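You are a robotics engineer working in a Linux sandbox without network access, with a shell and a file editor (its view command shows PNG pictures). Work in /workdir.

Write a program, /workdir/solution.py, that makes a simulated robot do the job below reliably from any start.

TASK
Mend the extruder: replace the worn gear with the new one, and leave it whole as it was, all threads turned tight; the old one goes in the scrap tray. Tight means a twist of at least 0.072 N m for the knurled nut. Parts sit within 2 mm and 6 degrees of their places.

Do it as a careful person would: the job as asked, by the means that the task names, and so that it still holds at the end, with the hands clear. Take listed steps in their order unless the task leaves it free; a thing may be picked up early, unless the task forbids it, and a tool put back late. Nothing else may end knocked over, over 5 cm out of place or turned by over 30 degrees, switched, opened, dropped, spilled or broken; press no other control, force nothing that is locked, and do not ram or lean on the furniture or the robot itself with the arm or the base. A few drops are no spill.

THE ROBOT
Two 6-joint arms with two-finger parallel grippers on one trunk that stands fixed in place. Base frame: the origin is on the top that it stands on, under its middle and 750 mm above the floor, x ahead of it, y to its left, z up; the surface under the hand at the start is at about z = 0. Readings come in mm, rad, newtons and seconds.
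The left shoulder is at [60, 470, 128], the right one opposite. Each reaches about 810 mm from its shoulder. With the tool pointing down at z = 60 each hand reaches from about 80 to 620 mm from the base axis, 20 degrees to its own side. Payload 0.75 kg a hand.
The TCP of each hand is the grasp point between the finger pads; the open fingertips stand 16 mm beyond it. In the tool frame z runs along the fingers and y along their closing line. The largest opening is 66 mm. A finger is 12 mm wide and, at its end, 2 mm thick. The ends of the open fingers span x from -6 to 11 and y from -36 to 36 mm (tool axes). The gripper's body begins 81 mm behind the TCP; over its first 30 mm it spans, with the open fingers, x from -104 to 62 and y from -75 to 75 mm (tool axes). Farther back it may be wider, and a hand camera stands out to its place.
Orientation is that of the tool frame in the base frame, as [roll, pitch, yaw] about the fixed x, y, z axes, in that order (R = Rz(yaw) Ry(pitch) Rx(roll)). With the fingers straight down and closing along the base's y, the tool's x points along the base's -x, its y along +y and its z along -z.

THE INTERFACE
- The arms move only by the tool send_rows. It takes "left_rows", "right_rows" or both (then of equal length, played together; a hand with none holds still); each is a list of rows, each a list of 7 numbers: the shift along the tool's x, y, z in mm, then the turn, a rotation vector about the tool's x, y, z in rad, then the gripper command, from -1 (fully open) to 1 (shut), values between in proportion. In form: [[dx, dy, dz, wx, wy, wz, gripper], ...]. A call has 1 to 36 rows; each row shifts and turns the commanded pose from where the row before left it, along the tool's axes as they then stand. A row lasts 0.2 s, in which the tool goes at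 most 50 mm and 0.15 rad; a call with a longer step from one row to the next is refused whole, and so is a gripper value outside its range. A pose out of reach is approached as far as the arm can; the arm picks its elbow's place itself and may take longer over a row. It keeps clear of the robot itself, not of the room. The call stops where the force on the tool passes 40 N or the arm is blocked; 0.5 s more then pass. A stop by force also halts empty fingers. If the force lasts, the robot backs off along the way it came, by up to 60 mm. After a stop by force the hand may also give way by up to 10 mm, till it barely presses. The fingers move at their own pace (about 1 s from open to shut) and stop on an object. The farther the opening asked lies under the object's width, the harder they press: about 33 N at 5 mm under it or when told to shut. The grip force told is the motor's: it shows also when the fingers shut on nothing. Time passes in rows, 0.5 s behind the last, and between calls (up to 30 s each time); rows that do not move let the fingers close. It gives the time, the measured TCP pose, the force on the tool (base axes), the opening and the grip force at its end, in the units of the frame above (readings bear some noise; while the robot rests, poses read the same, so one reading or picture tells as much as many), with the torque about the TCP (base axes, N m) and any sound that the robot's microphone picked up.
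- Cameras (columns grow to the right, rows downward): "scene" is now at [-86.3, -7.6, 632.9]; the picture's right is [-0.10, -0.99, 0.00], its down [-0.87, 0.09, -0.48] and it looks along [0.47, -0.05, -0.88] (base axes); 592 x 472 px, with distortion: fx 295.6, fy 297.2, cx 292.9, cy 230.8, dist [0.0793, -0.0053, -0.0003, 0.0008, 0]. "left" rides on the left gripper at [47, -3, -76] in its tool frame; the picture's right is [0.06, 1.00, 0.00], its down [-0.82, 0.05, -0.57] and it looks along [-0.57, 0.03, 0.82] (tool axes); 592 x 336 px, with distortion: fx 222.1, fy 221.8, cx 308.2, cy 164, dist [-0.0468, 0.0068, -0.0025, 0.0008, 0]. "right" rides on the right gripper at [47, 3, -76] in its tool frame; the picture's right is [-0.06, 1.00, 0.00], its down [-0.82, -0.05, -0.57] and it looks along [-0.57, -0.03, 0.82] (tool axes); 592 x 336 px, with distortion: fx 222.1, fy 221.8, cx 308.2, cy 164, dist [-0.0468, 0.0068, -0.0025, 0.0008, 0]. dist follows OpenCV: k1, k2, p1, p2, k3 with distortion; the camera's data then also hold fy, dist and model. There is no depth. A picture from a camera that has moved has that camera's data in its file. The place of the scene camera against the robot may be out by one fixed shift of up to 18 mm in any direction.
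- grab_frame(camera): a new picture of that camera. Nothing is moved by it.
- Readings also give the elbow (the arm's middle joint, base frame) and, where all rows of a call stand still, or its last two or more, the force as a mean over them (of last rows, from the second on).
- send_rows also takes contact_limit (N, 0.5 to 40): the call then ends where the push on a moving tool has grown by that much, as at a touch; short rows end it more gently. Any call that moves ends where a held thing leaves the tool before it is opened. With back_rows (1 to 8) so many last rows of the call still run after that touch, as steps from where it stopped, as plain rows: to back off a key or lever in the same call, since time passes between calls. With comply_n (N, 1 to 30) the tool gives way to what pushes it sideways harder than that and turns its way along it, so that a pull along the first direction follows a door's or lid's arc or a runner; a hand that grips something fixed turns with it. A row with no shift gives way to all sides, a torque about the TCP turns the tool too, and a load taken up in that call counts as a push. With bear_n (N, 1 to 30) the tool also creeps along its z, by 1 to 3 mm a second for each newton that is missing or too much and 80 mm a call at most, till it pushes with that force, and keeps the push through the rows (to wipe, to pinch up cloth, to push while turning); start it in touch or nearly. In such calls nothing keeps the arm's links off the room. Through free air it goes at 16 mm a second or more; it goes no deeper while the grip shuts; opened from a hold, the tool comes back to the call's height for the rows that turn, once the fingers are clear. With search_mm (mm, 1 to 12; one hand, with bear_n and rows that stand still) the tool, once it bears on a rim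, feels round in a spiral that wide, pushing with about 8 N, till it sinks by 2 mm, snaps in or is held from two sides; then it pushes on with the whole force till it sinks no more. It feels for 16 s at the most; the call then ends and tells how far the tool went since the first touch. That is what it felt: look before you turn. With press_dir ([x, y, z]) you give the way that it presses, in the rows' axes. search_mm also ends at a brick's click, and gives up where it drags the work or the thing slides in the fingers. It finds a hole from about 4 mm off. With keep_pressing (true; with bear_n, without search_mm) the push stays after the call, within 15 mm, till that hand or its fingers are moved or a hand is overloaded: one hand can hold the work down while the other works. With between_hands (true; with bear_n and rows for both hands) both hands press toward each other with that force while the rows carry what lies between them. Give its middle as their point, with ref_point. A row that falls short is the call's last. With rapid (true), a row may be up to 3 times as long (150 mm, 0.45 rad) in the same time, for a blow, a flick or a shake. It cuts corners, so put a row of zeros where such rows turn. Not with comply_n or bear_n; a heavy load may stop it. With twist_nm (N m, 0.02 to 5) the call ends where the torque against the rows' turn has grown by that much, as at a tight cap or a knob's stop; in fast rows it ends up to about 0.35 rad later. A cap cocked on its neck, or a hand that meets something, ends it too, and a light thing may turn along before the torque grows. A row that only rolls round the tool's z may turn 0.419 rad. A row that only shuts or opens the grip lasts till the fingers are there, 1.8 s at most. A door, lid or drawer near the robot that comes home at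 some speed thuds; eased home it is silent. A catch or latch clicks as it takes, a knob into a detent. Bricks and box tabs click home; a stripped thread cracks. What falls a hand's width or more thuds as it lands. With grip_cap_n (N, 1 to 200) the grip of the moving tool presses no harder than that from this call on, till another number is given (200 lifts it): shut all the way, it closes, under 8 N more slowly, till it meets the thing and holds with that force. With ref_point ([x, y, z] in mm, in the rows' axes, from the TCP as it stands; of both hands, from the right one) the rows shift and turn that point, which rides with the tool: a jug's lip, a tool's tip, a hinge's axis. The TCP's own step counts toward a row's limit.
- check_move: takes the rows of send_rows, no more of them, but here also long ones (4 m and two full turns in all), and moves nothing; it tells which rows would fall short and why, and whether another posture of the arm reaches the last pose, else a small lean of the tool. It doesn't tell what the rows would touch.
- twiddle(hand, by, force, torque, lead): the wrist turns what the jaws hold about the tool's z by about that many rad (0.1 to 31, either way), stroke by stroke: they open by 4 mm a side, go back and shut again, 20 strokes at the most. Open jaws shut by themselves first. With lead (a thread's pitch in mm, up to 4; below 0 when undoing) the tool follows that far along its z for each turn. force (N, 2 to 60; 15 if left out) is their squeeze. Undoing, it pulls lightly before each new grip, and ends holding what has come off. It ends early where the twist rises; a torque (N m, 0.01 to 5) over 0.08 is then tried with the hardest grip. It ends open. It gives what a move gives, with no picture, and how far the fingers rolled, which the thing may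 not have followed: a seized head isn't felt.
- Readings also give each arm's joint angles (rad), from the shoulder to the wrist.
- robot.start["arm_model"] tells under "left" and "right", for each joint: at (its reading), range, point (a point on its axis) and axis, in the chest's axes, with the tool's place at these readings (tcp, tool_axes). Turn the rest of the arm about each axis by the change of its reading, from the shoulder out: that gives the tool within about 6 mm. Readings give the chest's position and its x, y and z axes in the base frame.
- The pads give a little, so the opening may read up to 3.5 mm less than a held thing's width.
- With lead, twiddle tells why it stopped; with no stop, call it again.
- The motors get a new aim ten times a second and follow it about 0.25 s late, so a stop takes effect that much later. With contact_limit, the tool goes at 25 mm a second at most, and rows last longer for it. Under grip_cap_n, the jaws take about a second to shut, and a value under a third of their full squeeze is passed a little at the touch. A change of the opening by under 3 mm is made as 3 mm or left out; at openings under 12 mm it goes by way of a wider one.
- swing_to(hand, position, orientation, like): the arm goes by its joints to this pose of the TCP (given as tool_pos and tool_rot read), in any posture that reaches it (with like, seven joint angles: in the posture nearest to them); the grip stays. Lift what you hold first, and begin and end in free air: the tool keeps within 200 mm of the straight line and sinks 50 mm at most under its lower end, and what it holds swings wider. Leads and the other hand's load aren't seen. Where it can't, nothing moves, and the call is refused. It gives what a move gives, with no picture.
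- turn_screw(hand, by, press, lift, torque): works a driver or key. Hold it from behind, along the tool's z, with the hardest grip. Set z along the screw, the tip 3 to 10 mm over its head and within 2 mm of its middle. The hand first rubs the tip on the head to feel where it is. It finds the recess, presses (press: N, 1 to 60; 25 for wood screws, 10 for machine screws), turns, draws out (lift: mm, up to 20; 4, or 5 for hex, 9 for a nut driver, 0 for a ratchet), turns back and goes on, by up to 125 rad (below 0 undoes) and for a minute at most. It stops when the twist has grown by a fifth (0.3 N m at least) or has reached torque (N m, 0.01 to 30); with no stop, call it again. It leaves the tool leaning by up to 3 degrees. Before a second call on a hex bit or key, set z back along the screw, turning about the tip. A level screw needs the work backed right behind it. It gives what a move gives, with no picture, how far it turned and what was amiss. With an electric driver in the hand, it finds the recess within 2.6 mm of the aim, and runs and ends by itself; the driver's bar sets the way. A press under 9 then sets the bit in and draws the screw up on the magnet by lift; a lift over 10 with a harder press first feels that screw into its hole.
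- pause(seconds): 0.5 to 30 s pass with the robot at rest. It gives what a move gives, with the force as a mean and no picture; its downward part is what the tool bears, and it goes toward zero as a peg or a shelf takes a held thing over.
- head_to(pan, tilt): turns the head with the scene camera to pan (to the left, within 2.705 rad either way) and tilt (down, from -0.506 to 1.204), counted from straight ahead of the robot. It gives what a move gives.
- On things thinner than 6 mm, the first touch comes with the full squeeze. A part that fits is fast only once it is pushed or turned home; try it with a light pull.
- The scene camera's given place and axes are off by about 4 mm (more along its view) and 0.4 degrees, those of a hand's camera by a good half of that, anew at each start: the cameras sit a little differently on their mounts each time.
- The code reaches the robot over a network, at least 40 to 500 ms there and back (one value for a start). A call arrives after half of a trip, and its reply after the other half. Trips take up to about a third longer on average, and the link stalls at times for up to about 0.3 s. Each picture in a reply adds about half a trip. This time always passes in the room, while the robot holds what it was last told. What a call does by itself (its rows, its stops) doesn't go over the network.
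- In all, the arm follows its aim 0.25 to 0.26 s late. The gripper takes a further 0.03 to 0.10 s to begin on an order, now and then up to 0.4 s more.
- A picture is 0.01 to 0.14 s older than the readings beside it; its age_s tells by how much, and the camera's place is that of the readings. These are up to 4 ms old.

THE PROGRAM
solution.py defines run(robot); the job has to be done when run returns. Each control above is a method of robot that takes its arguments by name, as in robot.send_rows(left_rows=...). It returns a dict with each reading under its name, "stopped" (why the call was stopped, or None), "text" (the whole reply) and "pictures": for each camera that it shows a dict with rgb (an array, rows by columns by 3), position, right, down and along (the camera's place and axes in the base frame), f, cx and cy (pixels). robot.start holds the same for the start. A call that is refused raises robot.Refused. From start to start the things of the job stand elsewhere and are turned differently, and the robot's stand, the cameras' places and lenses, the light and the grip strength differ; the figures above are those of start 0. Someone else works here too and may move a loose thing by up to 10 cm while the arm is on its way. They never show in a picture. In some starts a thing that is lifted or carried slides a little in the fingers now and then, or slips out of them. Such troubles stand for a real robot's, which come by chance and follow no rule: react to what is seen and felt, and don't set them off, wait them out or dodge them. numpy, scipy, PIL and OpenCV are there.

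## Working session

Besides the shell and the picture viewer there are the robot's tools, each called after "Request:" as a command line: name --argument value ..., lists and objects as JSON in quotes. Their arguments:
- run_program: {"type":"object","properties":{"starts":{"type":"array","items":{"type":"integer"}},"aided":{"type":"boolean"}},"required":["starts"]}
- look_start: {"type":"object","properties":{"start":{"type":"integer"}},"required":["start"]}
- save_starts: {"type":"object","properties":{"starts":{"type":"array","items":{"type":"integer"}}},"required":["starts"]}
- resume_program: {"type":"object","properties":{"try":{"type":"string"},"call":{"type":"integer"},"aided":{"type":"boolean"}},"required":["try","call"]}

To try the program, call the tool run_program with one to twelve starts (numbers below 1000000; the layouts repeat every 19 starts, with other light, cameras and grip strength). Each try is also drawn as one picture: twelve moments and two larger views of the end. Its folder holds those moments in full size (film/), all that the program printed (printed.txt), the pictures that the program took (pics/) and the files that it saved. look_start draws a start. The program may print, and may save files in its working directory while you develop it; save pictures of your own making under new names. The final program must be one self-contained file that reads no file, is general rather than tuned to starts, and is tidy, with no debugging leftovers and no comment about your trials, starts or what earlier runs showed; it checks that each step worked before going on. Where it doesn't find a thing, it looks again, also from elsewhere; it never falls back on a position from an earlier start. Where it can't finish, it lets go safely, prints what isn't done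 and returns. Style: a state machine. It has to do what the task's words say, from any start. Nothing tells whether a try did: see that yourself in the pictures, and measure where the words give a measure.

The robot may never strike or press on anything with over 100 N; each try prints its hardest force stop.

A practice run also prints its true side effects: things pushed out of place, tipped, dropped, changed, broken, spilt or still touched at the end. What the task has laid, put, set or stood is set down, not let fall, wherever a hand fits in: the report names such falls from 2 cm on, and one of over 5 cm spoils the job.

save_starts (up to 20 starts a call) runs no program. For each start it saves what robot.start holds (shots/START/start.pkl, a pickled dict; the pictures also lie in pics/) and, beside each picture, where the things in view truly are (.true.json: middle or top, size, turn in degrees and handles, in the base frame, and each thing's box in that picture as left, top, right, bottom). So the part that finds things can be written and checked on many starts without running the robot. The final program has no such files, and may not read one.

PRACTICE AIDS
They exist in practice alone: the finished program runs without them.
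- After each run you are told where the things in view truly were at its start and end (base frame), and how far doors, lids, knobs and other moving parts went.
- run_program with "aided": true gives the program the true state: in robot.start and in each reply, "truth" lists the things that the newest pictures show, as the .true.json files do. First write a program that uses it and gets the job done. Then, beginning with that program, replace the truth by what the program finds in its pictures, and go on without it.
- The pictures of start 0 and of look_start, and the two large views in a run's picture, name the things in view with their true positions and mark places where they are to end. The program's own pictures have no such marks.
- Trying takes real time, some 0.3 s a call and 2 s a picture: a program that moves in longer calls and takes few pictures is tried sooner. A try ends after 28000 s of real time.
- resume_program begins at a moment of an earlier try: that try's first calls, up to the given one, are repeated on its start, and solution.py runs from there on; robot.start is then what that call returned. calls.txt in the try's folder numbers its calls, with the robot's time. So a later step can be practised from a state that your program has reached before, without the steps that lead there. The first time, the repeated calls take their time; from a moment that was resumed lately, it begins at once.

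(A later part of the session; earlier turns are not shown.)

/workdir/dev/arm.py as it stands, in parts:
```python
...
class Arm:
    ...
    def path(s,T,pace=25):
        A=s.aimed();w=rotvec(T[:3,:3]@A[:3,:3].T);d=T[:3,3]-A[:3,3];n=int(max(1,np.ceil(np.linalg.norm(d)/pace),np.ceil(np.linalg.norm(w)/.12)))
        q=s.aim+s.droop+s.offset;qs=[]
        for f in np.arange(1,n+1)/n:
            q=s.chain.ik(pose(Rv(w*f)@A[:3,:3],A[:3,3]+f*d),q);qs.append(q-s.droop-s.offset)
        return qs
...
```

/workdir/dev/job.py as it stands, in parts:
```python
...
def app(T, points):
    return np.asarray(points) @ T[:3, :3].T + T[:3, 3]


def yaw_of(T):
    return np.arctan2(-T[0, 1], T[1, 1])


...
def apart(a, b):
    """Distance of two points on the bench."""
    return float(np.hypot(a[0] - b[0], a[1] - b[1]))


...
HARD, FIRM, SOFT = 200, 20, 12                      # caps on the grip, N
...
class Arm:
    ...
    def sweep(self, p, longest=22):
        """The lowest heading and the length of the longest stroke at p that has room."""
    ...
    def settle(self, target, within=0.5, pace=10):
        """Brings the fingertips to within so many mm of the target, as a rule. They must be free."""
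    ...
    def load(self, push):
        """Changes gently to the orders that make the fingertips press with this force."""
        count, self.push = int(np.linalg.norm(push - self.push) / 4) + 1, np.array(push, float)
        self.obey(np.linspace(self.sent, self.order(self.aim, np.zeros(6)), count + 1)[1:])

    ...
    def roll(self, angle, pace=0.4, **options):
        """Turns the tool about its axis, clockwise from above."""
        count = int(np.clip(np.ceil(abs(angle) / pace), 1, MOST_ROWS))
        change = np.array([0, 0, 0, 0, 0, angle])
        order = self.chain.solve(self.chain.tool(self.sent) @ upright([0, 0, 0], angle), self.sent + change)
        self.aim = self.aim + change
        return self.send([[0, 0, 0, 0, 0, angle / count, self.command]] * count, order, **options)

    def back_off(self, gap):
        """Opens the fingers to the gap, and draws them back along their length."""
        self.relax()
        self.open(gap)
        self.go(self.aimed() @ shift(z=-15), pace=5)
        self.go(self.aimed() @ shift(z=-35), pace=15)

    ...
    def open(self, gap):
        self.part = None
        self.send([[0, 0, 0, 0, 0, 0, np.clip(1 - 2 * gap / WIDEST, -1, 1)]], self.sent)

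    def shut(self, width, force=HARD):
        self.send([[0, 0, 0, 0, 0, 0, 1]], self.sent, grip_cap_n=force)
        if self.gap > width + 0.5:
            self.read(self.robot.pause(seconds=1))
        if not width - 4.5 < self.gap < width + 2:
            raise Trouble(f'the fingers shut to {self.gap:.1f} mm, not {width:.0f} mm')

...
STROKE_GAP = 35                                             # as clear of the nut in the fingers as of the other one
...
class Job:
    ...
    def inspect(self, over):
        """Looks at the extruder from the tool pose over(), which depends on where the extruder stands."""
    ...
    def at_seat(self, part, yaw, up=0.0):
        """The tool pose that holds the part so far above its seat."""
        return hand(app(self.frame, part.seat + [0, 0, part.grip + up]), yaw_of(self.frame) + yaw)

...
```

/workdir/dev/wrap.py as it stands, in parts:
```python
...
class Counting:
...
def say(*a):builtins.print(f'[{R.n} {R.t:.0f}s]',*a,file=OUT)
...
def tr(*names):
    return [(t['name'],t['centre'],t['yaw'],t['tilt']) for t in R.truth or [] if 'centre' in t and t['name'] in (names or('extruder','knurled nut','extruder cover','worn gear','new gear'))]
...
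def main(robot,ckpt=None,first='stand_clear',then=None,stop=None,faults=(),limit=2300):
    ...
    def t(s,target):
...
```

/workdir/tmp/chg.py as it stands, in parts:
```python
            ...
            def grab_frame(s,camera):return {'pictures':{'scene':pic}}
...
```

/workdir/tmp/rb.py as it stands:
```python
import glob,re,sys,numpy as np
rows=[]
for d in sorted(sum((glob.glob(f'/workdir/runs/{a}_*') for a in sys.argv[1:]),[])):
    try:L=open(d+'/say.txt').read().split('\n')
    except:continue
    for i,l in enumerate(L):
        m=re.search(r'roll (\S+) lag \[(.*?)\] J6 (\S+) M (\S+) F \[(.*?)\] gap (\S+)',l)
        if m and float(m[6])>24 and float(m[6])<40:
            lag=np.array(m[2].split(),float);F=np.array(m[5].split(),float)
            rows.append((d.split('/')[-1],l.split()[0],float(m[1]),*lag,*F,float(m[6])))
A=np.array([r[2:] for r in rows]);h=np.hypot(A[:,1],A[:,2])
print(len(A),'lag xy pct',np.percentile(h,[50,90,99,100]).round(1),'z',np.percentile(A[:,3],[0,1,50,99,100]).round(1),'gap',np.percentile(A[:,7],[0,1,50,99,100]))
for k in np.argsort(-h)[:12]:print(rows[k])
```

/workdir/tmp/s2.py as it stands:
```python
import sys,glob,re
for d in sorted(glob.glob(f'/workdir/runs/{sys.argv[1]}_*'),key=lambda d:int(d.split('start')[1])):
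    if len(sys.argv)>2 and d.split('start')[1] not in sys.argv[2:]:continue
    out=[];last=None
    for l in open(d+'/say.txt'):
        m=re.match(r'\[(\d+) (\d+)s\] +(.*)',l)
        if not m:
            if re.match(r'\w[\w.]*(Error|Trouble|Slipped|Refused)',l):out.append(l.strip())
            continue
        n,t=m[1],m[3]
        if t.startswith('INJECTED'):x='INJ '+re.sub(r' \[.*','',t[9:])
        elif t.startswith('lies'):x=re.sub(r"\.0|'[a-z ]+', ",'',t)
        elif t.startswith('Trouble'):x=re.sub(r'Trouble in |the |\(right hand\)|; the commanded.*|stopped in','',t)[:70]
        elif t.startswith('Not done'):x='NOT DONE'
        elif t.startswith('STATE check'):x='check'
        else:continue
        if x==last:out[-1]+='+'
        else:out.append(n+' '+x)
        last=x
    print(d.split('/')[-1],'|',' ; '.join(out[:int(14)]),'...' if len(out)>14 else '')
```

View /workdir/tmp/a.png

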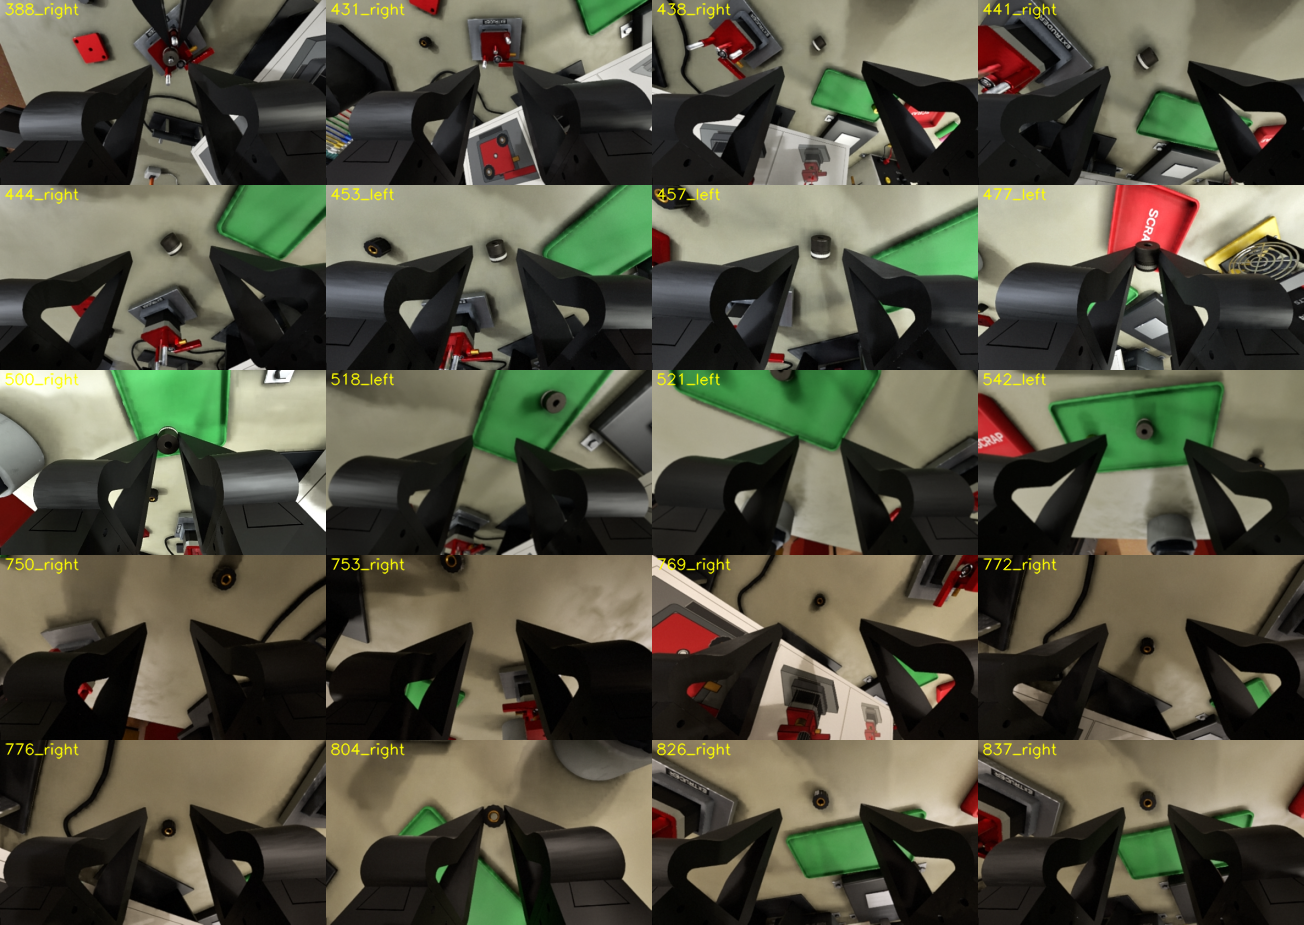

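```bash
cd /workdir
cat > solution.py <<'EOF'
import sys,os;sys.path.insert(0,'/workdir/dev')
import wrap as W
from job import *
def probe(j):
    arm=j.right;R=W.R
    def rel(nut):
        R.grab_frame(camera='right');T=W.tr('extruder','knurled nut');e=[t for t in T if t[0]=='extruder'];p=app(j.frame,nut.seat)
        n=sorted((t for t in T if t[0]!='extruder'),key=lambda t:apart(t[1],p))
        return (n[0][2]-e[0][2]) if n and e else np.nan
    for nut in j.nuts:
        low,span=arm.sweep(j.at_seat(nut,0)[:3,3]);h=low+span/2+0.3
        grip=lambda up=0:j.at_seat(nut,h-yaw_of(j.frame),up)
        arm.open(STROKE_GAP);j.inspect(lambda:grip(28));arm.settle(grip(14),1.2)
        free=[]
        for k in range(4):arm.roll(0.03,0.03);free.append(R.last['right_moment'][2])
        arm.settle(grip(14),1.2);arm.settle(grip(),0.7,5);arm.shut(18,HARD);arm.load(np.array([0,0,-7]))
        a0=rel(nut);out=[]
        for k in range(9):
            arm.roll(0.015 if k<4 else 0.03,0.03);m=R.last['right_moment'][2];d=(arm.sent-arm.q)[5]
            out.append((m,round(d*10.4,3),float((a0-rel(nut)+180)%360-180)))
        W.say('PROBE free',free,'(moment, J6 torque, nut deg)',out)
        arm.load(np.zeros(3));arm.back_off(STROKE_GAP)
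def run(robot): W.main(robot, faults=(), limit=2700, then=probe)
EOF
```

```text
(no output)
```

Request:
run_program --starts '[123,117,118,120,74,55]' --aided true

```text
start 123: the program ran to its end; ended at 1606 s after 993 calls; force stops 0; side effects: none; picture: runs/050_start123/film.png
truly, at the start (base frame, mm): extruder middle [83.0, -139.0, 46.0], turned -95.0 degrees; extruder cover middle [83.0, -139.0, 77.0], turned -95.0 degrees; new gear middle [202.0, 48.0, 13.0], turned -92.0 degrees; knurled nut middle [69.0, -123.0, 89.0], turned -95.0 degrees; knurled nut middle [97.0, -156.0, 89.0], turned -95.0 degrees; scrap top [221.0, 174.0, 4.0], turned -69.0 degrees; leaflet middle [376.0, -215.0, 169.0], turned -90.0 degrees; soldering iron middle [325.0, -440.0, 39.0], turned -90.0 degrees; cell charger test button middle [330.0, 440.0, 25.0], slid to -0.0 (shut 0.0, open 3.0); cell charger middle [400.0, 440.0, 17.0], turned -90.0 degrees; iron rest middle [300.0, -440.0, 24.0], turned -90.0 degrees; soldering iron cord middle [306.0, -378.0, 6.0]; bench power supply volts dial middle [399.0, 272.0, 75.0], turned to 0.0 degrees (shut 0.0, open 180.0); reflow hot plate start button middle [252.0, 575.0, 28.0], slid to -0.0 (shut 0.0, open 3.0); bench power supply power switch middle [403.0, 290.0, 28.0], turned to -7.0 degrees (shut -7.0, open 7.0); rough bracket middle [220.0, 520.0, 21.0], turned -90.0 degrees
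truly, at the end (base frame, mm): extruder middle [82.0, -154.0, 46.0], turned -97.0 degrees; extruder cover middle [82.0, -154.0, 77.0], turned -96.0 degrees; new gear middle [82.0, -154.0, 63.0], turned -35.0 degrees; knurled nut middle [120.0, 85.0, 7.0], turned 167.0 degrees; knurled nut middle [96.0, -171.0, 89.0], turned -14.0 degrees; worn gear middle [221.0, 174.0, 13.0], turned 17.0 degrees; scrap top [221.0, 174.0, 4.0], turned -69.0 degrees; scrap tray middle [221.0, 174.0, 10.0], turned -69.0 degrees; spares tray middle [200.0, -7.0, 5.0], turned -93.0 degrees; battery cell middle [220.0, 325.0, 9.0], turned 0.0 degrees; battery cell middle [210.0, 290.0, 9.0], turned 0.0 degrees; pasted board middle [225.0, 400.0, 6.0], turned -86.0 degrees; test fan middle [319.0, 240.0, 42.0], turned to 0.0 degrees (shut 0.0, open 360.0); cell charger test button middle [330.0, 440.0, 25.0], slid to -0.0 (shut 0.0, open 3.0); bench power supply volts dial middle [399.0, 272.0, 75.0], turned to 0.0 degrees (shut 0.0, open 180.0); rough bracket middle [220.0, 520.0, 21.0], turned -90.0 degrees
truly, parts that move: cell charger test button slides from 0 (shut) to 3 (open) mm: -0 at the start, -0 to -0 on the way, -0 at the end; bench power supply volts dial turns from 0 (shut) to 180 (open) degrees: 0 at the start, 0 to 0 on the way, 0 at the end; reflow hot plate start button slides from 0 (shut) to 3 (open) mm: -0 at the start, -0 to -0 on the way, -0 at the end; bench power supply power switch turns from -7 (shut) to 7 (open) degrees: -7 at the start, -7 to -7 on the way, -7 at the end; test fan turns from 0 (shut) to 360 (open) degrees: 0 at the start, 0 to 0 on the way, 0 at the end; bench power supply output button slides from 0 (shut) to 3 (open) mm: -0 at the start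, -0 to -0 on the way, -0 at the end; insert press knob slides from 0 (shut) to 75 (open) mm: -0 at the start, -0 to -0 on the way, -0 at the end

start 117: the program ran to its end; ended at 2351 s after 1674 calls; force stops 0; side effects: none; picture: runs/050_start117/film.png
truly, at the start (base frame, mm): extruder middle [251.0, -205.0, 46.0], turned -88.0 degrees; extruder cover middle [251.0, -205.0, 77.0], turned -88.0 degrees; new gear middle [210.0, 122.0, 13.0], turned -82.0 degrees; knurled nut middle [235.0, -190.0, 89.0], turned -88.0 degrees; knurled nut middle [267.0, -220.0, 89.0], turned -88.0 degrees; scrap top [206.0, 264.0, 4.0], turned -73.0 degrees; bench power supply volts dial middle [399.0, 372.0, 75.0], turned to 0.0 degrees (shut 0.0, open 180.0); soldering station power switch middle [457.0, -322.0, 68.0], turned to -7.0 degrees (shut -7.0, open 7.0); soldering iron middle [325.0, -340.0, 39.0], turned -90.0 degrees; bench power supply power switch middle [403.0, 390.0, 28.0], turned to -7.0 degrees (shut -7.0, open 7.0); bench power supply output button middle [405.0, 298.0, 85.0], slid to -0.0 (shut 0.0, open 3.0); leaflet middle [376.0, -115.0, 169.0], turned -90.0 degrees; cell charger test button middle [330.0, 540.0, 25.0], slid to -0.0 (shut 0.0, open 3.0); cell charger middle [400.0, 540.0, 17.0], turned -90.0 degrees; iron rest middle [300.0, -340.0, 24.0], turned -90.0 degrees; test fan middle [319.0, 340.0, 42.0], turned to 0.0 degrees (shut 0.0, open 360.0)
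truly, at the end (base frame, mm): extruder middle [256.0, -208.0, 46.0], turned -78.0 degrees; extruder cover middle [256.0, -208.0, 77.0], turned -78.0 degrees; knurled nut middle [238.0, -196.0, 89.0], turned -128.0 degrees; knurled nut middle [274.0, -220.0, 89.0], turned 157.0 degrees; worn gear middle [208.0, 264.0, 13.0], turned 179.0 degrees; scrap top [206.0, 263.0, 4.0], turned -73.0 degrees; leaflet middle [376.0, -115.0, 169.0], turned -90.0 degrees; soldering iron cord middle [306.0, -279.0, 6.0]; soldering iron middle [325.0, -340.0, 39.0], turned -90.0 degrees; battery cell middle [210.0, 390.0, 9.0], turned 0.0 degrees; test fan middle [319.0, 340.0, 42.0], turned to 0.0 degrees (shut 0.0, open 360.0); scrap tray middle [206.0, 263.0, 10.0], turned -73.0 degrees; iron rest middle [300.0, -340.0, 24.0], turned -90.0 degrees; battery cell middle [220.0, 425.0, 9.0], turned 0.0 degrees; bench power supply output button middle [405.0, 298.0, 85.0], slid to -0.0 (shut 0.0, open 3.0); bench power supply volts dial middle [399.0, 372.0, 75.0], turned to 0.0 degrees (shut 0.0, open 180.0)
truly, parts that move: bench power supply volts dial turns from 0 (shut) to 180 (open) degrees: 0 at the start, 0 to 0 on the way, 0 at the end; soldering station power switch turns from -7 (shut) to 7 (open) degrees: -7 at the start, -7 to -7 on the way, -7 at the end; bench power supply power switch turns from -7 (shut) to 7 (open) degrees: -7 at the start, -7 to -7 on the way, -7 at the end; bench power supply output button slides from 0 (shut) to 3 (open) mm: -0 at the start, -0 to -0 on the way, -0 at the end; cell charger test button slides from 0 (shut) to 3 (open) mm: -0 at the start, -0 to -0 on the way, -0 at the end; test fan turns from 0 (shut) to 360 (open) degrees: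 0 at the start, 0 to 0 on the way, 0 at the end; insert press knob slides from 0 (shut) to 75 (open) mm: -0 at the start, -0 to -0 on the way, -0 at the end; fume extractor power switch turns from -7 (shut) to 7 (open) degrees: -7 at the start, -7 to -7 on the way, -7 at the end

start 118: the program ran to its end; ended at 1551 s after 1024 calls; force stops 0; side effects: none; picture: runs/050_start118/film.png
truly, at the start (base frame, mm): extruder middle [48.0, -234.0, 46.0], turned -87.0 degrees; extruder cover middle [48.0, -234.0, 77.0], turned -87.0 degrees; new gear middle [201.0, 40.0, 13.0], turned -103.0 degrees; knurled nut middle [32.0, -219.0, 89.0], turned -87.0 degrees; knurled nut middle [65.0, -248.0, 89.0], turned -87.0 degrees; scrap top [233.0, 211.0, 4.0], turned -88.0 degrees; insert press knob middle [416.0, 30.0, 230.0], slid to -0.0 (shut 0.0, open 75.0); soldering station power switch middle [457.0, -422.0, 68.0], turned to -7.0 degrees (shut -7.0, open 7.0); leaflet middle [376.0, -215.0, 169.0], turned -90.0 degrees; spares tray middle [189.0, -13.0, 5.0], turned -103.0 degrees; soldering iron middle [325.0, -440.0, 39.0], turned -90.0 degrees; bench power supply output button middle [405.0, 198.0, 85.0], slid to -0.0 (shut 0.0, open 3.0); iron rest middle [300.0, -440.0, 24.0], turned -90.0 degrees; soldering iron cord middle [306.0, -378.0, 6.0]; tip cleaner middle [440.0, -550.0, 20.0], turned -90.0 degrees; test fan middle [319.0, 240.0, 42.0], turned to 0.0 degrees (shut 0.0, open 360.0)
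truly, at the end (base frame, mm): extruder middle [53.0, -228.0, 46.0], turned -95.0 degrees; extruder cover middle [53.0, -228.0, 77.0], turned 85.0 degrees; knurled nut middle [39.0, -211.0, 89.0], turned -160.0 degrees; knurled nut middle [67.0, -245.0, 89.0], turned 130.0 degrees; worn gear middle [217.0, 226.0, 13.0], turned 62.0 degrees; scrap top [233.0, 211.0, 4.0], turned -88.0 degrees; battery cell middle [220.0, 325.0, 9.0], turned 0.0 degrees; battery cell middle [210.0, 290.0, 9.0], turned 0.0 degrees; pasted board middle [225.0, 400.0, 6.0], turned -86.0 degrees; test fan middle [319.0, 240.0, 42.0], turned to 0.0 degrees (shut 0.0, open 360.0); scrap tray middle [233.0, 211.0, 10.0], turned -88.0 degrees; cell charger test button middle [330.0, 440.0, 25.0], slid to -0.0 (shut 0.0, open 3.0); bench power supply volts dial middle [399.0, 272.0, 75.0], turned to 0.0 degrees (shut 0.0, open 180.0); rough bracket middle [220.0, 520.0, 21.0], turned -90.0 degrees; bench power supply power switch middle [403.0, 290.0, 28.0], turned to -7.0 degrees (shut -7.0, open 7.0); bench power supply output button middle [405.0, 198.0, 85.0], slid to -0.0 (shut 0.0, open 3.0)
truly, parts that move: insert press knob slides from 0 (shut) to 75 (open) mm: -0 at the start, -0 to -0 on the way, -0 at the end; soldering station power switch turns from -7 (shut) to 7 (open) degrees: -7 at the start, -7 to -7 on the way, -7 at the end; bench power supply output button slides from 0 (shut) to 3 (open) mm: -0 at the start, -0 to -0 on the way, -0 at the end; test fan turns from 0 (shut) to 360 (open) degrees: 0 at the start, 0 to 0 on the way, 0 at the end; cell charger test button slides from 0 (shut) to 3 (open) mm: -0 at the start, -0 to -0 on the way, -0 at the end; bench power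 supply volts dial turns from 0 (shut) to 180 (open) degrees: 0 at the start, 0 to 0 on the way, 0 at the end; bench power supply power switch turns from -7 (shut) to 7 (open) degrees: -7 at the start, -7 to -7 on the way, -7 at the end

start 120: the program ran to its end; ended at 1359 s after 978 calls; force stops 0; side effects: none; picture: runs/050_start120/film.png
truly, at the start (base frame, mm): extruder middle [95.0, -159.0, 46.0], turned -140.0 degrees; extruder cover middle [95.0, -159.0, 77.0], turned -140.0 degrees; new gear middle [234.0, 55.0, 13.0], turned -95.0 degrees; knurled nut middle [97.0, -137.0, 89.0], turned -140.0 degrees; knurled nut middle [93.0, -181.0, 89.0], turned -140.0 degrees; scrap top [181.0, 197.0, 4.0], turned -109.0 degrees; soldering station power switch middle [457.0, -422.0, 68.0], turned to -7.0 degrees (shut -7.0, open 7.0); cell charger test button middle [330.0, 440.0, 25.0], slid to -0.0 (shut 0.0, open 3.0); soldering iron middle [325.0, -440.0, 39.0], turned -90.0 degrees; cell charger middle [400.0, 440.0, 17.0], turned -90.0 degrees; bench power supply volts dial middle [399.0, 272.0, 75.0], turned to 0.0 degrees (shut 0.0, open 180.0); leaflet middle [376.0, -215.0, 169.0], turned -90.0 degrees; tip cleaner middle [440.0, -550.0, 20.0], turned -90.0 degrees; iron rest middle [300.0, -440.0, 24.0], turned -90.0 degrees; soldering iron cord middle [306.0, -378.0, 6.0]; reflow hot plate start button middle [252.0, 575.0, 28.0], slid to -0.0 (shut 0.0, open 3.0)
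truly, at the end (base frame, mm): extruder middle [95.0, -158.0, 46.0], turned -138.0 degrees; extruder cover middle [95.0, -158.0, 77.0], turned -138.0 degrees; knurled nut middle [96.0, -136.0, 89.0], turned -44.0 degrees; knurled nut middle [94.0, -180.0, 89.0], turned 154.0 degrees; worn gear middle [179.0, 198.0, 13.0], turned 5.0 degrees; scrap top [182.0, 196.0, 4.0], turned -109.0 degrees; battery cell middle [220.0, 325.0, 9.0], turned 0.0 degrees; battery cell middle [210.0, 290.0, 9.0], turned 0.0 degrees; pasted board middle [225.0, 400.0, 6.0], turned -86.0 degrees; test fan middle [319.0, 240.0, 42.0], turned to 0.0 degrees (shut 0.0, open 360.0); spares tray middle [229.0, 1.0, 5.0], turned -95.0 degrees; scrap tray middle [182.0, 196.0, 10.0], turned -109.0 degrees; cell charger test button middle [330.0, 440.0, 25.0], slid to -0.0 (shut 0.0, open 3.0); bench power supply volts dial middle [399.0, 272.0, 75.0], turned to 0.0 degrees (shut 0.0, open 180.0); rough bracket middle [220.0, 520.0, 21.0], turned -90.0 degrees; bench power supply power switch middle [403.0, 290.0, 28.0], turned to -7.0 degrees (shut -7.0, open 7.0)
truly, parts that move: soldering station power switch turns from -7 (shut) to 7 (open) degrees: -7 at the start, -7 to -7 on the way, -7 at the end; cell charger test button slides from 0 (shut) to 3 (open) mm: -0 at the start, -0 to -0 on the way, -0 at the end; bench power supply volts dial turns from 0 (shut) to 180 (open) degrees: 0 at the start, 0 to 0 on the way, 0 at the end; reflow hot plate start button slides from 0 (shut) to 3 (open) mm: -0 at the start, -0 to -0 on the way, -0 at the end; bench power supply power switch turns from -7 (shut) to 7 (open) degrees: -7 at the start, -7 to -7 on the way, -7 at the end; test fan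 turns from 0 (shut) to 360 (open) degrees: 0 at the start, 0 to 0 on the way, 0 at the end; bench power supply output button slides from 0 (shut) to 3 (open) mm: -0 at the start, -0 to -0 on the way, -0 at the end; insert press knob slides from 0 (shut) to 75 (open) mm: -0 at the start, -0 to -0 on the way, -0 at the end

start 74: the program ran to its end; ended at 1383 s after 1000 calls; force stops 0; side effects: none; picture: runs/050_start74/film.png
truly, at the start (base frame, mm): extruder middle [129.0, -244.0, 46.0], turned -142.0 degrees; extruder cover middle [129.0, -244.0, 77.0], turned -142.0 degrees; new gear middle [210.0, -11.0, 13.0], turned -88.0 degrees; knurled nut middle [132.0, -222.0, 89.0], turned -142.0 degrees; knurled nut middle [126.0, -266.0, 89.0], turned -142.0 degrees; scrap top [226.0, 137.0, 4.0], turned -107.0 degrees; cell charger test button middle [330.0, 390.0, 25.0], slid to -0.0 (shut 0.0, open 3.0); cell charger middle [400.0, 390.0, 17.0], turned -90.0 degrees; reflow hot plate start button middle [252.0, 525.0, 28.0], slid to -0.0 (shut 0.0, open 3.0); leaflet middle [376.0, -265.0, 169.0], turned -90.0 degrees; rough bracket middle [220.0, 470.0, 21.0], turned -90.0 degrees; bench power supply volts dial middle [399.0, 222.0, 75.0], turned to 0.0 degrees (shut 0.0, open 180.0); pasted board middle [225.0, 350.0, 6.0], turned -86.0 degrees; bench power supply power switch middle [403.0, 240.0, 28.0], turned to -7.0 degrees (shut -7.0, open 7.0); soldering iron middle [325.0, -490.0, 39.0], turned -90.0 degrees; battery cell middle [220.0, 275.0, 9.0], turned 0.0 degrees
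truly, at the end (base frame, mm): extruder middle [128.0, -245.0, 46.0], turned -142.0 degrees; extruder cover middle [128.0, -245.0, 77.0], turned -142.0 degrees; knurled nut middle [131.0, -224.0, 89.0], turned 31.0 degrees; knurled nut middle [126.0, -267.0, 89.0], turned 133.0 degrees; worn gear middle [224.0, 138.0, 13.0], turned 95.0 degrees; scrap top [226.0, 137.0, 4.0], turned -107.0 degrees; pasted board middle [225.0, 350.0, 6.0], turned -86.0 degrees; battery cell middle [220.0, 275.0, 9.0], turned 0.0 degrees; battery cell middle [210.0, 240.0, 9.0], turned 0.0 degrees; spares tray middle [212.0, -65.0, 5.0], turned -88.0 degrees; cell charger test button middle [330.0, 390.0, 25.0], slid to -0.0 (shut 0.0, open 3.0); rough bracket middle [220.0, 470.0, 21.0], turned -90.0 degrees; leaflet middle [376.0, -265.0, 169.0], turned -90.0 degrees; test fan middle [319.0, 190.0, 42.0], turned to 0.0 degrees (shut 0.0, open 360.0); reflow hot plate start button middle [252.0, 525.0, 28.0], slid to -0.0 (shut 0.0, open 3.0); bench power supply volts dial middle [399.0, 222.0, 75.0], turned to 0.0 degrees (shut 0.0, open 180.0)
truly, parts that move: cell charger test button slides from 0 (shut) to 3 (open) mm: -0 at the start, -0 to -0 on the way, -0 at the end; reflow hot plate start button slides from 0 (shut) to 3 (open) mm: -0 at the start, -0 to -0 on the way, -0 at the end; bench power supply volts dial turns from 0 (shut) to 180 (open) degrees: 0 at the start, 0 to 0 on the way, 0 at the end; bench power supply power switch turns from -7 (shut) to 7 (open) degrees: -7 at the start, -7 to -7 on the way, -7 at the end; test fan turns from 0 (shut) to 360 (open) degrees: 0 at the start, 0 to 0 on the way, 0 at the end; bench power supply output button slides from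 0 (shut) to 3 (open) mm: -0 at the start, -0 to -0 on the way, -0 at the end; insert press knob slides from 0 (shut) to 75 (open) mm: -0 at the start, -0 to -0 on the way, -0 at the end; heat insert press power switch turns from -7 (shut) to 7 (open) degrees: -7 at the start, -7 to -7 on the way, -7 at the end

start 55: the program ran to its end; ended at 1359 s after 926 calls; force stops 0; side effects: none; picture: runs/050_start55/film.png
truly, at the start (base frame, mm): extruder middle [129.0, -244.0, 46.0], turned -142.0 degrees; extruder cover middle [129.0, -244.0, 77.0], turned -142.0 degrees; new gear middle [210.0, -10.0, 13.0], turned -88.0 degrees; knurled nut middle [132.0, -222.0, 89.0], turned -142.0 degrees; knurled nut middle [126.0, -266.0, 89.0], turned -142.0 degrees; scrap top [226.0, 137.0, 4.0], turned -107.0 degrees; leaflet middle [376.0, -265.0, 169.0], turned -90.0 degrees; soldering iron middle [325.0, -490.0, 39.0], turned -90.0 degrees; cell charger test button middle [330.0, 390.0, 25.0], slid to -0.0 (shut 0.0, open 3.0); cell charger middle [400.0, 390.0, 17.0], turned -90.0 degrees; soldering iron cord middle [306.0, -428.0, 6.0]; iron rest middle [300.0, -490.0, 24.0], turned -90.0 degrees; bench power supply volts dial middle [399.0, 222.0, 75.0], turned to 0.0 degrees (shut 0.0, open 180.0); rough bracket middle [220.0, 470.0, 21.0], turned -90.0 degrees; bench power supply power switch middle [403.0, 240.0, 28.0], turned to -7.0 degrees (shut -7.0, open 7.0); tip cleaner middle [440.0, -600.0, 20.0], turned -90.0 degrees
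truly, at the end (base frame, mm): extruder middle [131.0, -246.0, 46.0], turned -151.0 degrees; extruder cover middle [132.0, -246.0, 78.0], turned -151.0 degrees; knurled nut middle [137.0, -225.0, 89.0], turned -44.0 degrees; knurled nut middle [125.0, -268.0, 89.0], turned -97.0 degrees; worn gear middle [224.0, 137.0, 13.0], turned 91.0 degrees; scrap top [226.0, 137.0, 4.0], turned -107.0 degrees; pasted board middle [225.0, 350.0, 6.0], turned -86.0 degrees; battery cell middle [220.0, 275.0, 9.0], turned 0.0 degrees; battery cell middle [210.0, 240.0, 9.0], turned 0.0 degrees; spares tray middle [212.0, -66.0, 5.0], turned -88.0 degrees; leaflet middle [376.0, -265.0, 169.0], turned -90.0 degrees; rough bracket middle [220.0, 470.0, 21.0], turned -90.0 degrees; test fan middle [319.0, 190.0, 42.0], turned to 0.0 degrees (shut 0.0, open 360.0); bench power supply volts dial middle [399.0, 222.0, 75.0], turned to 0.0 degrees (shut 0.0, open 180.0); scrap tray middle [226.0, 137.0, 10.0], turned -107.0 degrees; bench power supply power switch middle [403.0, 240.0, 28.0], turned to -7.0 degrees (shut -7.0, open 7.0)
truly, parts that move: cell charger test button slides from 0 (shut) to 3 (open) mm: -0 at the start, -0 to -0 on the way, -0 at the end; bench power supply volts dial turns from 0 (shut) to 180 (open) degrees: 0 at the start, 0 to 0 on the way, 0 at the end; bench power supply power switch turns from -7 (shut) to 7 (open) degrees: -7 at the start, -7 to -7 on the way, -7 at the end; test fan turns from 0 (shut) to 360 (open) degrees: 0 at the start, 0 to 0 on the way, 0 at the end; bench power supply output button slides from 0 (shut) to 3 (open) mm: -0 at the start, -0 to -0 on the way, -0 at the end; insert press knob slides from 0 (shut) to 75 (open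) mm: -0 at the start, -0 to -0 on the way, -0 at the end; reflow hot plate start button slides from 0 (shut) to 3 (open) mm: -0 at the start, -0 to -0 on the way, -0 at the end; heat insert press power switch turns from -7 (shut) to 7 (open) degrees: -7 at the start, -7 to -7 on the way, -7 at the end
```

```bash
cd /workdir; cp solution.py tmp/probe_harness.py; cp tmp/solution_047.py solution.py; cd tmp; python3 s2.py 050; python3 rb.py 050 | head -5 | cut -c1-200; grep -h PROBE ../runs/050_*/say.txt | cut -c1-330
```

```text
050_start55 | 835 check 
050_start74 | 902 check 
050_start117 | 379 take_off_nut: knurled nut has slipped out ; 415 rescue: right hand does not get to its place+++ ; 843 fit_gear: new gear has slipped out ; 890 rescue: left hand does not get to its place ; 1579 check 
050_start118 | 540 fit_cover: cover is not where it was ; 926 check 
050_start120 | 878 check 
050_start123 | 952 fit_nut: knurled nut does not go on ; 976 search: a pose is out of reach ; 979 recover: a pose is out of reach+++++++ ; 992 NOT DONE ; job.Trouble: a pose is out of reach 
230 lag xy pct [1.2 2.4 3.4 3.6] z [-4.3 -3.8 -0.   3.   4.4] gap [34.4 34.5 34.8 35.5 35.5]
('050_start120', '[668', -5.52, np.float64(-0.49), np.float64(-3.6), np.float64(-0.16), np.float64(0.1), np.float64(2.4), np.float64(-0.2), 34.8)
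('050_start123', '[236', 2.26, np.float64(1.13), np.float64(-3.42), np.float64(-2.27), np.float64(0.3), np.float64(1.4), np.float64(-1.0), 34.8)
('050_start74', '[718', -5.53, np.float64(1.33), np.float64(-3.16), np.float64(-0.93), np.float64(0.0), np.float64(1.5), np.float64(-0.7), 35.3)
('050_start55', '[238', 5.53, np.float64(-2.08), np.float64(-2.72), np.float64(-3.51), np.float64(0.1), np.float64(1.1), np.float64(0.4), 34.8)
[1630 2315s] PROBE free [0.0, 0.02, 0.08, 0.04] (moment, J6 torque, nut deg) [(0.06, np.float64(0.187), 0.0), (0.1, np.float64(0.109), 1.0), (0.1, np.float64(0.159), 2.0), (0.13, np.float64(0.071), 3.0), (0.16, np.float64(0.236), 3.0), (0.18, np.float64(0.25), 5.0), (0.17, np.float64(0.234), 7.0), (0.18, np.float64(0.228), 8.0),
[1669 2346s] PROBE free [0.04, 0.06, 0.04, 0.04] (moment, J6 torque, nut deg) [(0.14, np.float64(0.13), 0.0), (0.2, np.float64(0.138), 0.0), (0.19, np.float64(0.147), 1.0), (0.23, np.float64(0.179), 2.0), (0.21, np.float64(0.212), 3.0), (0.24, np.float64(0.152), 5.0), (0.23, np.float64(0.181), 6.0), (0.2, np.float64(0.173), 7.0)
[980 1510s] PROBE free [0.04, 0.06, 0.01, 0.01] (moment, J6 torque, nut deg) [(0.12, np.float64(0.184), 1.0), (0.16, np.float64(0.151), 1.0), (0.14, np.float64(0.221), 2.0), (0.15, np.float64(0.255), 2.0), (0.13, np.float64(0.39), 3.0), (0.17, np.float64(0.229), 6.0), (0.16, np.float64(0.239), 7.0), (0.17, np.float64(0.345), 8.0
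[1019 1545s] PROBE free [0.04, 0.04, 0.05, 0.03] (moment, J6 torque, nut deg) [(0.16, np.float64(0.253), 0.0), (0.16, np.float64(0.286), 1.0), (0.23, np.float64(0.227), 2.0), (0.19, np.float64(0.253), 2.0), (0.2, np.float64(0.27), 4.0), (0.26, np.float64(0.4), 5.0), (0.22, np.float64(0.273), 7.0), (0.23, np.float64(0.213), 8.0),
[931 1320s] PROBE free [0.01, 0.05, 0.05, 0.02] (moment, J6 torque, nut deg) [(0.21, np.float64(0.161), 1.0), (0.16, np.float64(0.193), 1.0), (0.21, np.float64(0.179), 2.0), (0.19, np.float64(0.153), 3.0), (0.23, np.float64(0.201), 4.0), (0.24, np.float64(0.19), 5.0), (0.25, np.float64(0.198), 6.0), (0.27, np.float64(0.204), 7.0
[973 1354s] PROBE free [0.06, 0.05, 0.07, 0.02] (moment, J6 torque, nut deg) [(0.14, np.float64(0.144), 0.0), (0.13, np.float64(0.188), 1.0), (0.16, np.float64(0.175), 2.0), (0.12, np.float64(0.135), 3.0), (0.13, np.float64(0.207), 4.0), (0.12, np.float64(0.185), 5.0), (0.12, np.float64(0.169), 7.0), (0.12, np.float64(0.177), 8.
[883 1320s] PROBE free [0.0, 0.07, 0.06, 0.07] (moment, J6 torque, nut deg) [(0.12, np.float64(0.208), 0.0), (0.19, np.float64(0.238), 0.0), (0.18, np.float64(0.141), 0.0), (0.15, np.float64(0.183), 0.0), (0.15, np.float64(0.177), 1.0), (0.19, np.float64(0.157), 1.0), (0.12, np.float64(0.209), 1.0), (0.22, np.float64(0.24), 3.0)
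[921 1353s] PROBE free [0.04, 0.07, 0.04, 0.02] (moment, J6 torque, nut deg) [(0.14, np.float64(0.156), 0.0), (0.23, np.float64(0.169), 0.0), (0.19, np.float64(0.138), 1.0), (0.24, np.float64(0.212), 1.0), (0.23, np.float64(0.169), 2.0), (0.27, np.float64(0.14), 3.0), (0.28, np.float64(0.178), 4.0), (0.34, np.float64(0.189), 5.0
[954 1345s] PROBE free [0.02, 0.05, 0.08, 0.09] (moment, J6 torque, nut deg) [(0.14, np.float64(0.034), 0.0), (0.14, np.float64(0.019), 1.0), (0.16, np.float64(0.011), 2.0), (0.2, np.float64(-0.028), 3.0), (0.18, np.float64(0.024), 4.0), (0.16, np.float64(0.061), 5.0), (0.2, np.float64(-0.024), 8.0), (0.2, np.float64(-0.016), 9.
[995 1378s] PROBE free [0.0, 0.04, 0.05, 0.01] (moment, J6 torque, nut deg) [(0.15, np.float64(0.078), 0.0), (0.21, np.float64(0.045), 1.0), (0.19, np.float64(0.1), 1.0), (0.2, np.float64(0.021), 2.0), (0.23, np.float64(0.088), 3.0), (0.07, np.float64(0.066), 4.0), (0.2, np.float64(0.075), 6.0), (0.2, np.float64(0.048), 7.0), (0
```

```bash
cd /workdir; awk -F'[][ ]' '$2>=858' runs/050_start123/say.txt | cut -c1-230 | sed 's/np.float64//g' | head -120
```

```text
[861 1410s]  spot v77 3 knurled nut [ 187.68 -208.81    6.8 ] [0. 0. 1.] 1.17
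[861 1410s]  grip [ 188.61 -210.58   20.65] z [ 0.  0. -1.] (18, 36) ease 24 righting [-0.  0.] [('knurled nut', [192.0, -209.0, 7.0], 58.0, 0), ('knurled nut', [96.0, -162.0, 89.0], -16.0, 0)]
[866 1426s]  settle 2 [-1.25  0.73  0.5 ] [ 0.17 -0.    0.16]
[871 1434s]  settle 5 [0.17 0.26 0.33] [ 0.19  0.08 -0.04]
[872 1436s]  shut 16.3
[875 1440s]  glide 9 True lag [-2.36 -0.34 -0.58] z 29.1 Fz [-2.0, -2.4, -2.1]
[879 1448s]  hold v78 0.91 [ 0.68  0.03 20.41] [-0.27 -1.35 -0.  ]
[879 1448s]  glance v78 True 0.9 [  79.68 -143.95   -0.03] -99.0
[881 1452s]  settle 2 [ 0.74 -0.86  0.23] [-0.21 -0.35  0.15]
[883 1454s]  hold v79 0.82 [ 1.14  0.06 19.94] [-0.26 -0.48 -0.  ]
[883 1454s]  glance v79 True 0.86 [  79.79 -143.67    0.21] -99.1
[887 1461s]  settle 4 [-0.15 -0.17  0.07] [-0.07 -0.08  0.04]
[892 1466s]  glide -7 False lag [0.19 0.24 0.37] z 108.5 Fz [1.4, 2.5, 1.7, 5.4, 8.5]
[893 1467s]   load [0. 0. 0.] at [  68.02 -124.62  108.5 ] F [-1.1  1.8 -2.2]
[894 1469s]  settle 1 [-0.23  0.01  0.78] [-0.16  0.    0.08]
[896 1470s]  hold v80 0.87 [ 0.67 -0.01 20.14] [-0.25 -2.74 -0.01]
[896 1470s]  glance v80 True 0.93 [  79.18 -147.16    0.18] -98.8
[897 1473s]  settle 1 [-0.27  0.05  0.42] [ 0.09 -0.   -0.  ]
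[903 1479s]  glide -7 False lag [-0.71 -0.39  1.2 ] z 108.5 Fz [1.1, -0.2, 1.6, 6.4, 6.4, 10.0]
[904 1480s]   load [0. 0. 0.] at [  66.41 -128.48  108.57] F [ 0.  -1.1  0.7]
[905 1482s]  settle 1 [-0.09  0.16  0.1 ] [ 0.19 -0.05 -0.03]
[907 1483s]  hold v81 0.84 [ 0.75 -0.04 19.62] [-0.25 -4.57 -0.01]
[907 1483s]  glance v81 True 0.91 [  78.52 -149.      0.22] -98.3
[909 1487s]  settle 2 [-0.4  -0.11  0.21] [-0.12 -0.05  0.08]
[915 1493s]  glide -7 False lag [0.04 0.43 1.9 ] z 108.7 Fz [2.1, 1.8, 2.9, 2.6, 0.7, 8.2]
[916 1494s]   load [0. 0. 0.] at [  66.16 -129.87  108.69] F [-1.   2.5 -0.7]
[919 1499s]  settle 3 [-0.8   0.58 -1.6 ] [-0.28 -0.08  0.  ]
[921 1500s]  hold v82 0.88 [ 0.41 -0.01 19.84] [-0.25 -6.31 -0.01]
[921 1500s]  glance v82 True 0.81 [  79.1  -153.48    0.18] -97.6
[925 1507s]  settle 4 [0.02 0.2  0.24] [ 0.01 -0.15  0.21]
[929 1511s]  glide -7 False lag [-0.12  0.    3.14] z 111.9 Fz [0.9, 1.8, 4.0, 7.4]
[930 1513s]   load [0. 0. 0.] at [  67.95 -133.78  111.69] F [ 0.7  1.8 -1. ]
[932 1516s]  settle 2 [ 0.57  1.01 -0.29] [ 0.23 -0.12  0.39]
[934 1517s]  hold v83 0.82 [ 1.03  0.04 19.41] [-0.25 -4.98 -0.01]
[934 1517s]  glance v83 True 0.87 [  78.93 -153.54    0.47] -97.6
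[937 1522s]  settle 3 [ 0.35  0.16 -0.39] [-0.04 -0.19 -0.02]
[938 1524s]  glide -7 False lag [0.21 0.59 0.52] z 112.2 Fz [8.7]
[939 1525s]   load [0. 0. 0.] at [  66.26 -132.94  112.15] F [ 0.  -2.4  0. ]
[940 1526s]  settle 1 [-0.23  0.77 -0.56] [-0.05  0.03 -0.11]
[942 1528s]  hold v84 0.81 [ 1.12  0.03 18.99] [-0.25 -5.23 -0.01]
[942 1528s]  glance v84 True 0.88 [  79.2  -153.42    0.28] -97.5
[946 1535s]  settle 4 [-0.29  0.26  0.49] [-0.04 -0.03 -0.13]
[951 1540s]  glide -7 False lag [-1.47 -0.38  1.33] z 108.4 Fz [0.7, 2.0, 0.7, 2.2, 8.3]
[952 1541s]   load [0. 0. 0.] at [  66.73 -134.46  108.52] F [-1.6  1.7 -1.9]
[952 1541s] Trouble in fit_nut: the knurled nut does not go on
[952 1541s] STATE recover [('extruder', [82.0, -154.0, 46.0], -97.0, 0), ('extruder cover', [83.0, -154.0, 78.0], -96.0, 0), ('new gear', [82.0, -154.0, 63.0], -35.0, 0), ('knurled nut', [69.0, -137.0, 94.0], -176.0, 0), ('knurled
[953 1542s]   load [0. 0. 0.] at [  66.42 -134.75  108.63] F [-0.4  0.8 -1. ]
[955 1544s]   load [0. 0. 0.] at [183.8  334.25 202.23] F [ 0.6 -0.6 -0.6]
[959 1549s]  hold v85 0.85 [ 0.41 -0.03 19.92] [-0.25 -6.25 -0.01]
[959 1549s]  glance v85 True 0.89 [  78.54 -153.86   -0.  ] -96.9
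[965 1571s]  hold v86 0.97 [ 0.24 -0.01 20.56] [-0.26 -6.27 -0.01]
[967 1575s]  settle 2 [1.31 0.7  1.56] [ 0.21 -0.18 -0.15]
[969 1577s]  glide -24 False lag [ 0.26 -0.03  0.59] z 23.0 Fz [1.0, 7.2]
[970 1578s]   load [0. 0. 0.] at [117.83  87.81  23.1 ] F [-0.1  1.   0.3]
[971 1580s]   load [0. 0. 0.] at [117.73  87.91  23.2 ] F [-0.6  1.6 -1. ]
[974 1584s]  put [119.21  92.72  72.  ] [-0.08 -0.07 -0.99] [('extruder cover', [82.0, -154.0, 77.0], -96.0, 0), ('new gear', [82.0, -154.0, 63.0], -35.0, 0), ('knurled nut', [120.0, 85.0, 7.0], 167.0, 0), ('knurled nut', [96.0, -
[974 1584s] STATE search [('extruder', [82.0, -154.0, 46.0], -97.0, 0), ('extruder cover', [82.0, -154.0, 77.0], -96.0, 0), ('new gear', [82.0, -154.0, 63.0], -35.0, 0), ('knurled nut', [120.0, 85.0, 7.0], 167.0, 0), ('knurled nut
[976 1587s] Trouble in search: a pose is out of reach
[976 1587s] STATE recover [('extruder', [82.0, -154.0, 46.0], -97.0, 0), ('extruder cover', [82.0, -154.0, 77.0], -96.0, 0), ('new gear', [82.0, -154.0, 63.0], -35.0, 0), ('knurled nut', [120.0, 85.0, 7.0], 167.0, 0), ('knurled nu
[977 1588s]   load [0. 0. 0.] at [120.74  94.41  77.9 ] F [-0.8 -6.4  0.4]
[979 1590s] Trouble in recover: a pose is out of reach
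[979 1590s] STATE recover [('extruder', [82.0, -154.0, 46.0], -97.0, 0), ('extruder cover', [82.0, -154.0, 77.0], -96.0, 0), ('new gear', [82.0, -154.0, 63.0], -35.0, 0), ('knurled nut', [120.0, 85.0, 7.0], 167.0, 0), ('knurled nu
[980 1591s]   load [0. 0. 0.] at [120.47  97.15  93.79] F [-0.2 -2.8  1. ]
[981 1592s] Trouble in recover: a pose is out of reach
[981 1592s] STATE recover [('extruder', [82.0, -154.0, 46.0], -97.0, 0), ('extruder cover', [82.0, -154.0, 77.0], -96.0, 0), ('new gear', [82.0, -154.0, 63.0], -35.0, 0), ('knurled nut', [120.0, 85.0, 7.0], 167.0, 0), ('knurled nu
[982 1594s]   load [0. 0. 0.] at [119.96  97.55  99.47] F [-0.1 -2.4  0.4]
[983 1595s] Trouble in recover: a pose is out of reach
[983 1595s] STATE recover [('extruder', [82.0, -154.0, 46.0], -97.0, 0), ('extruder cover', [82.0, -154.0, 77.0], -96.0, 0), ('new gear', [82.0, -154.0, 63.0], -35.0, 0), ('knurled nut', [120.0, 85.0, 7.0], 167.0, 0), ('knurled nu
[984 1596s] Trouble in recover: a pose is out of reach
[984 1596s] STATE recover [('extruder', [82.0, -154.0, 46.0], -97.0, 0), ('extruder cover', [82.0, -154.0, 77.0], -96.0, 0), ('new gear', [82.0, -154.0, 63.0], -35.0, 0), ('knurled nut', [120.0, 85.0, 7.0], 167.0, 0), ('knurled nu
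[985 1597s]   load [0. 0. 0.] at [119.77  98.53 104.14] F [-0.5 -0.9 -0.4]
[986 1598s] Trouble in recover: a pose is out of reach
[986 1598s] STATE recover [('extruder', [82.0, -154.0, 46.0], -97.0, 0), ('extruder cover', [82.0, -154.0, 77.0], -96.0, 0), ('new gear', [82.0, -154.0, 63.0], -35.0, 0), ('knurled nut', [120.0, 85.0, 7.0], 167.0, 0), ('knurled nu
[987 1599s] Trouble in recover: a pose is out of reach
[987 1599s] STATE recover [('extruder', [82.0, -154.0, 46.0], -97.0, 0), ('extruder cover', [82.0, -154.0, 77.0], -96.0, 0), ('new gear', [82.0, -154.0, 63.0], -35.0, 0), ('knurled nut', [120.0, 85.0, 7.0], 167.0, 0), ('knurled nu
[988 1600s] Trouble in recover: a pose is out of reach
[988 1600s] STATE recover [('extruder', [82.0, -154.0, 46.0], -97.0, 0), ('extruder cover', [82.0, -154.0, 77.0], -96.0, 0), ('new gear', [82.0, -154.0, 63.0], -35.0, 0), ('knurled nut', [120.0, 85.0, 7.0], 167.0, 0), ('knurled nu
[989 1601s]   load [0. 0. 0.] at [117.6  100.92 109.96] F [ 0.  -0.4  0.2]
[990 1602s] Trouble in recover: a pose is out of reach
[990 1602s] STATE recover [('extruder', [82.0, -154.0, 46.0], -97.0, 0), ('extruder cover', [82.0, -154.0, 77.0], -96.0, 0), ('new gear', [82.0, -154.0, 63.0], -35.0, 0), ('knurled nut', [120.0, 85.0, 7.0], 167.0, 0), ('knurled nu
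[991 1603s]   load [0. 0. 0.] at [116.4  103.12 111.85] F [-0.3  0.1 -0.5]
[992 1604s] Not done: the nuts are not both tight; the last check is not passed
[993 1606s] Traceback (most recent call last):
job.Trouble: a pose is out of reach
```

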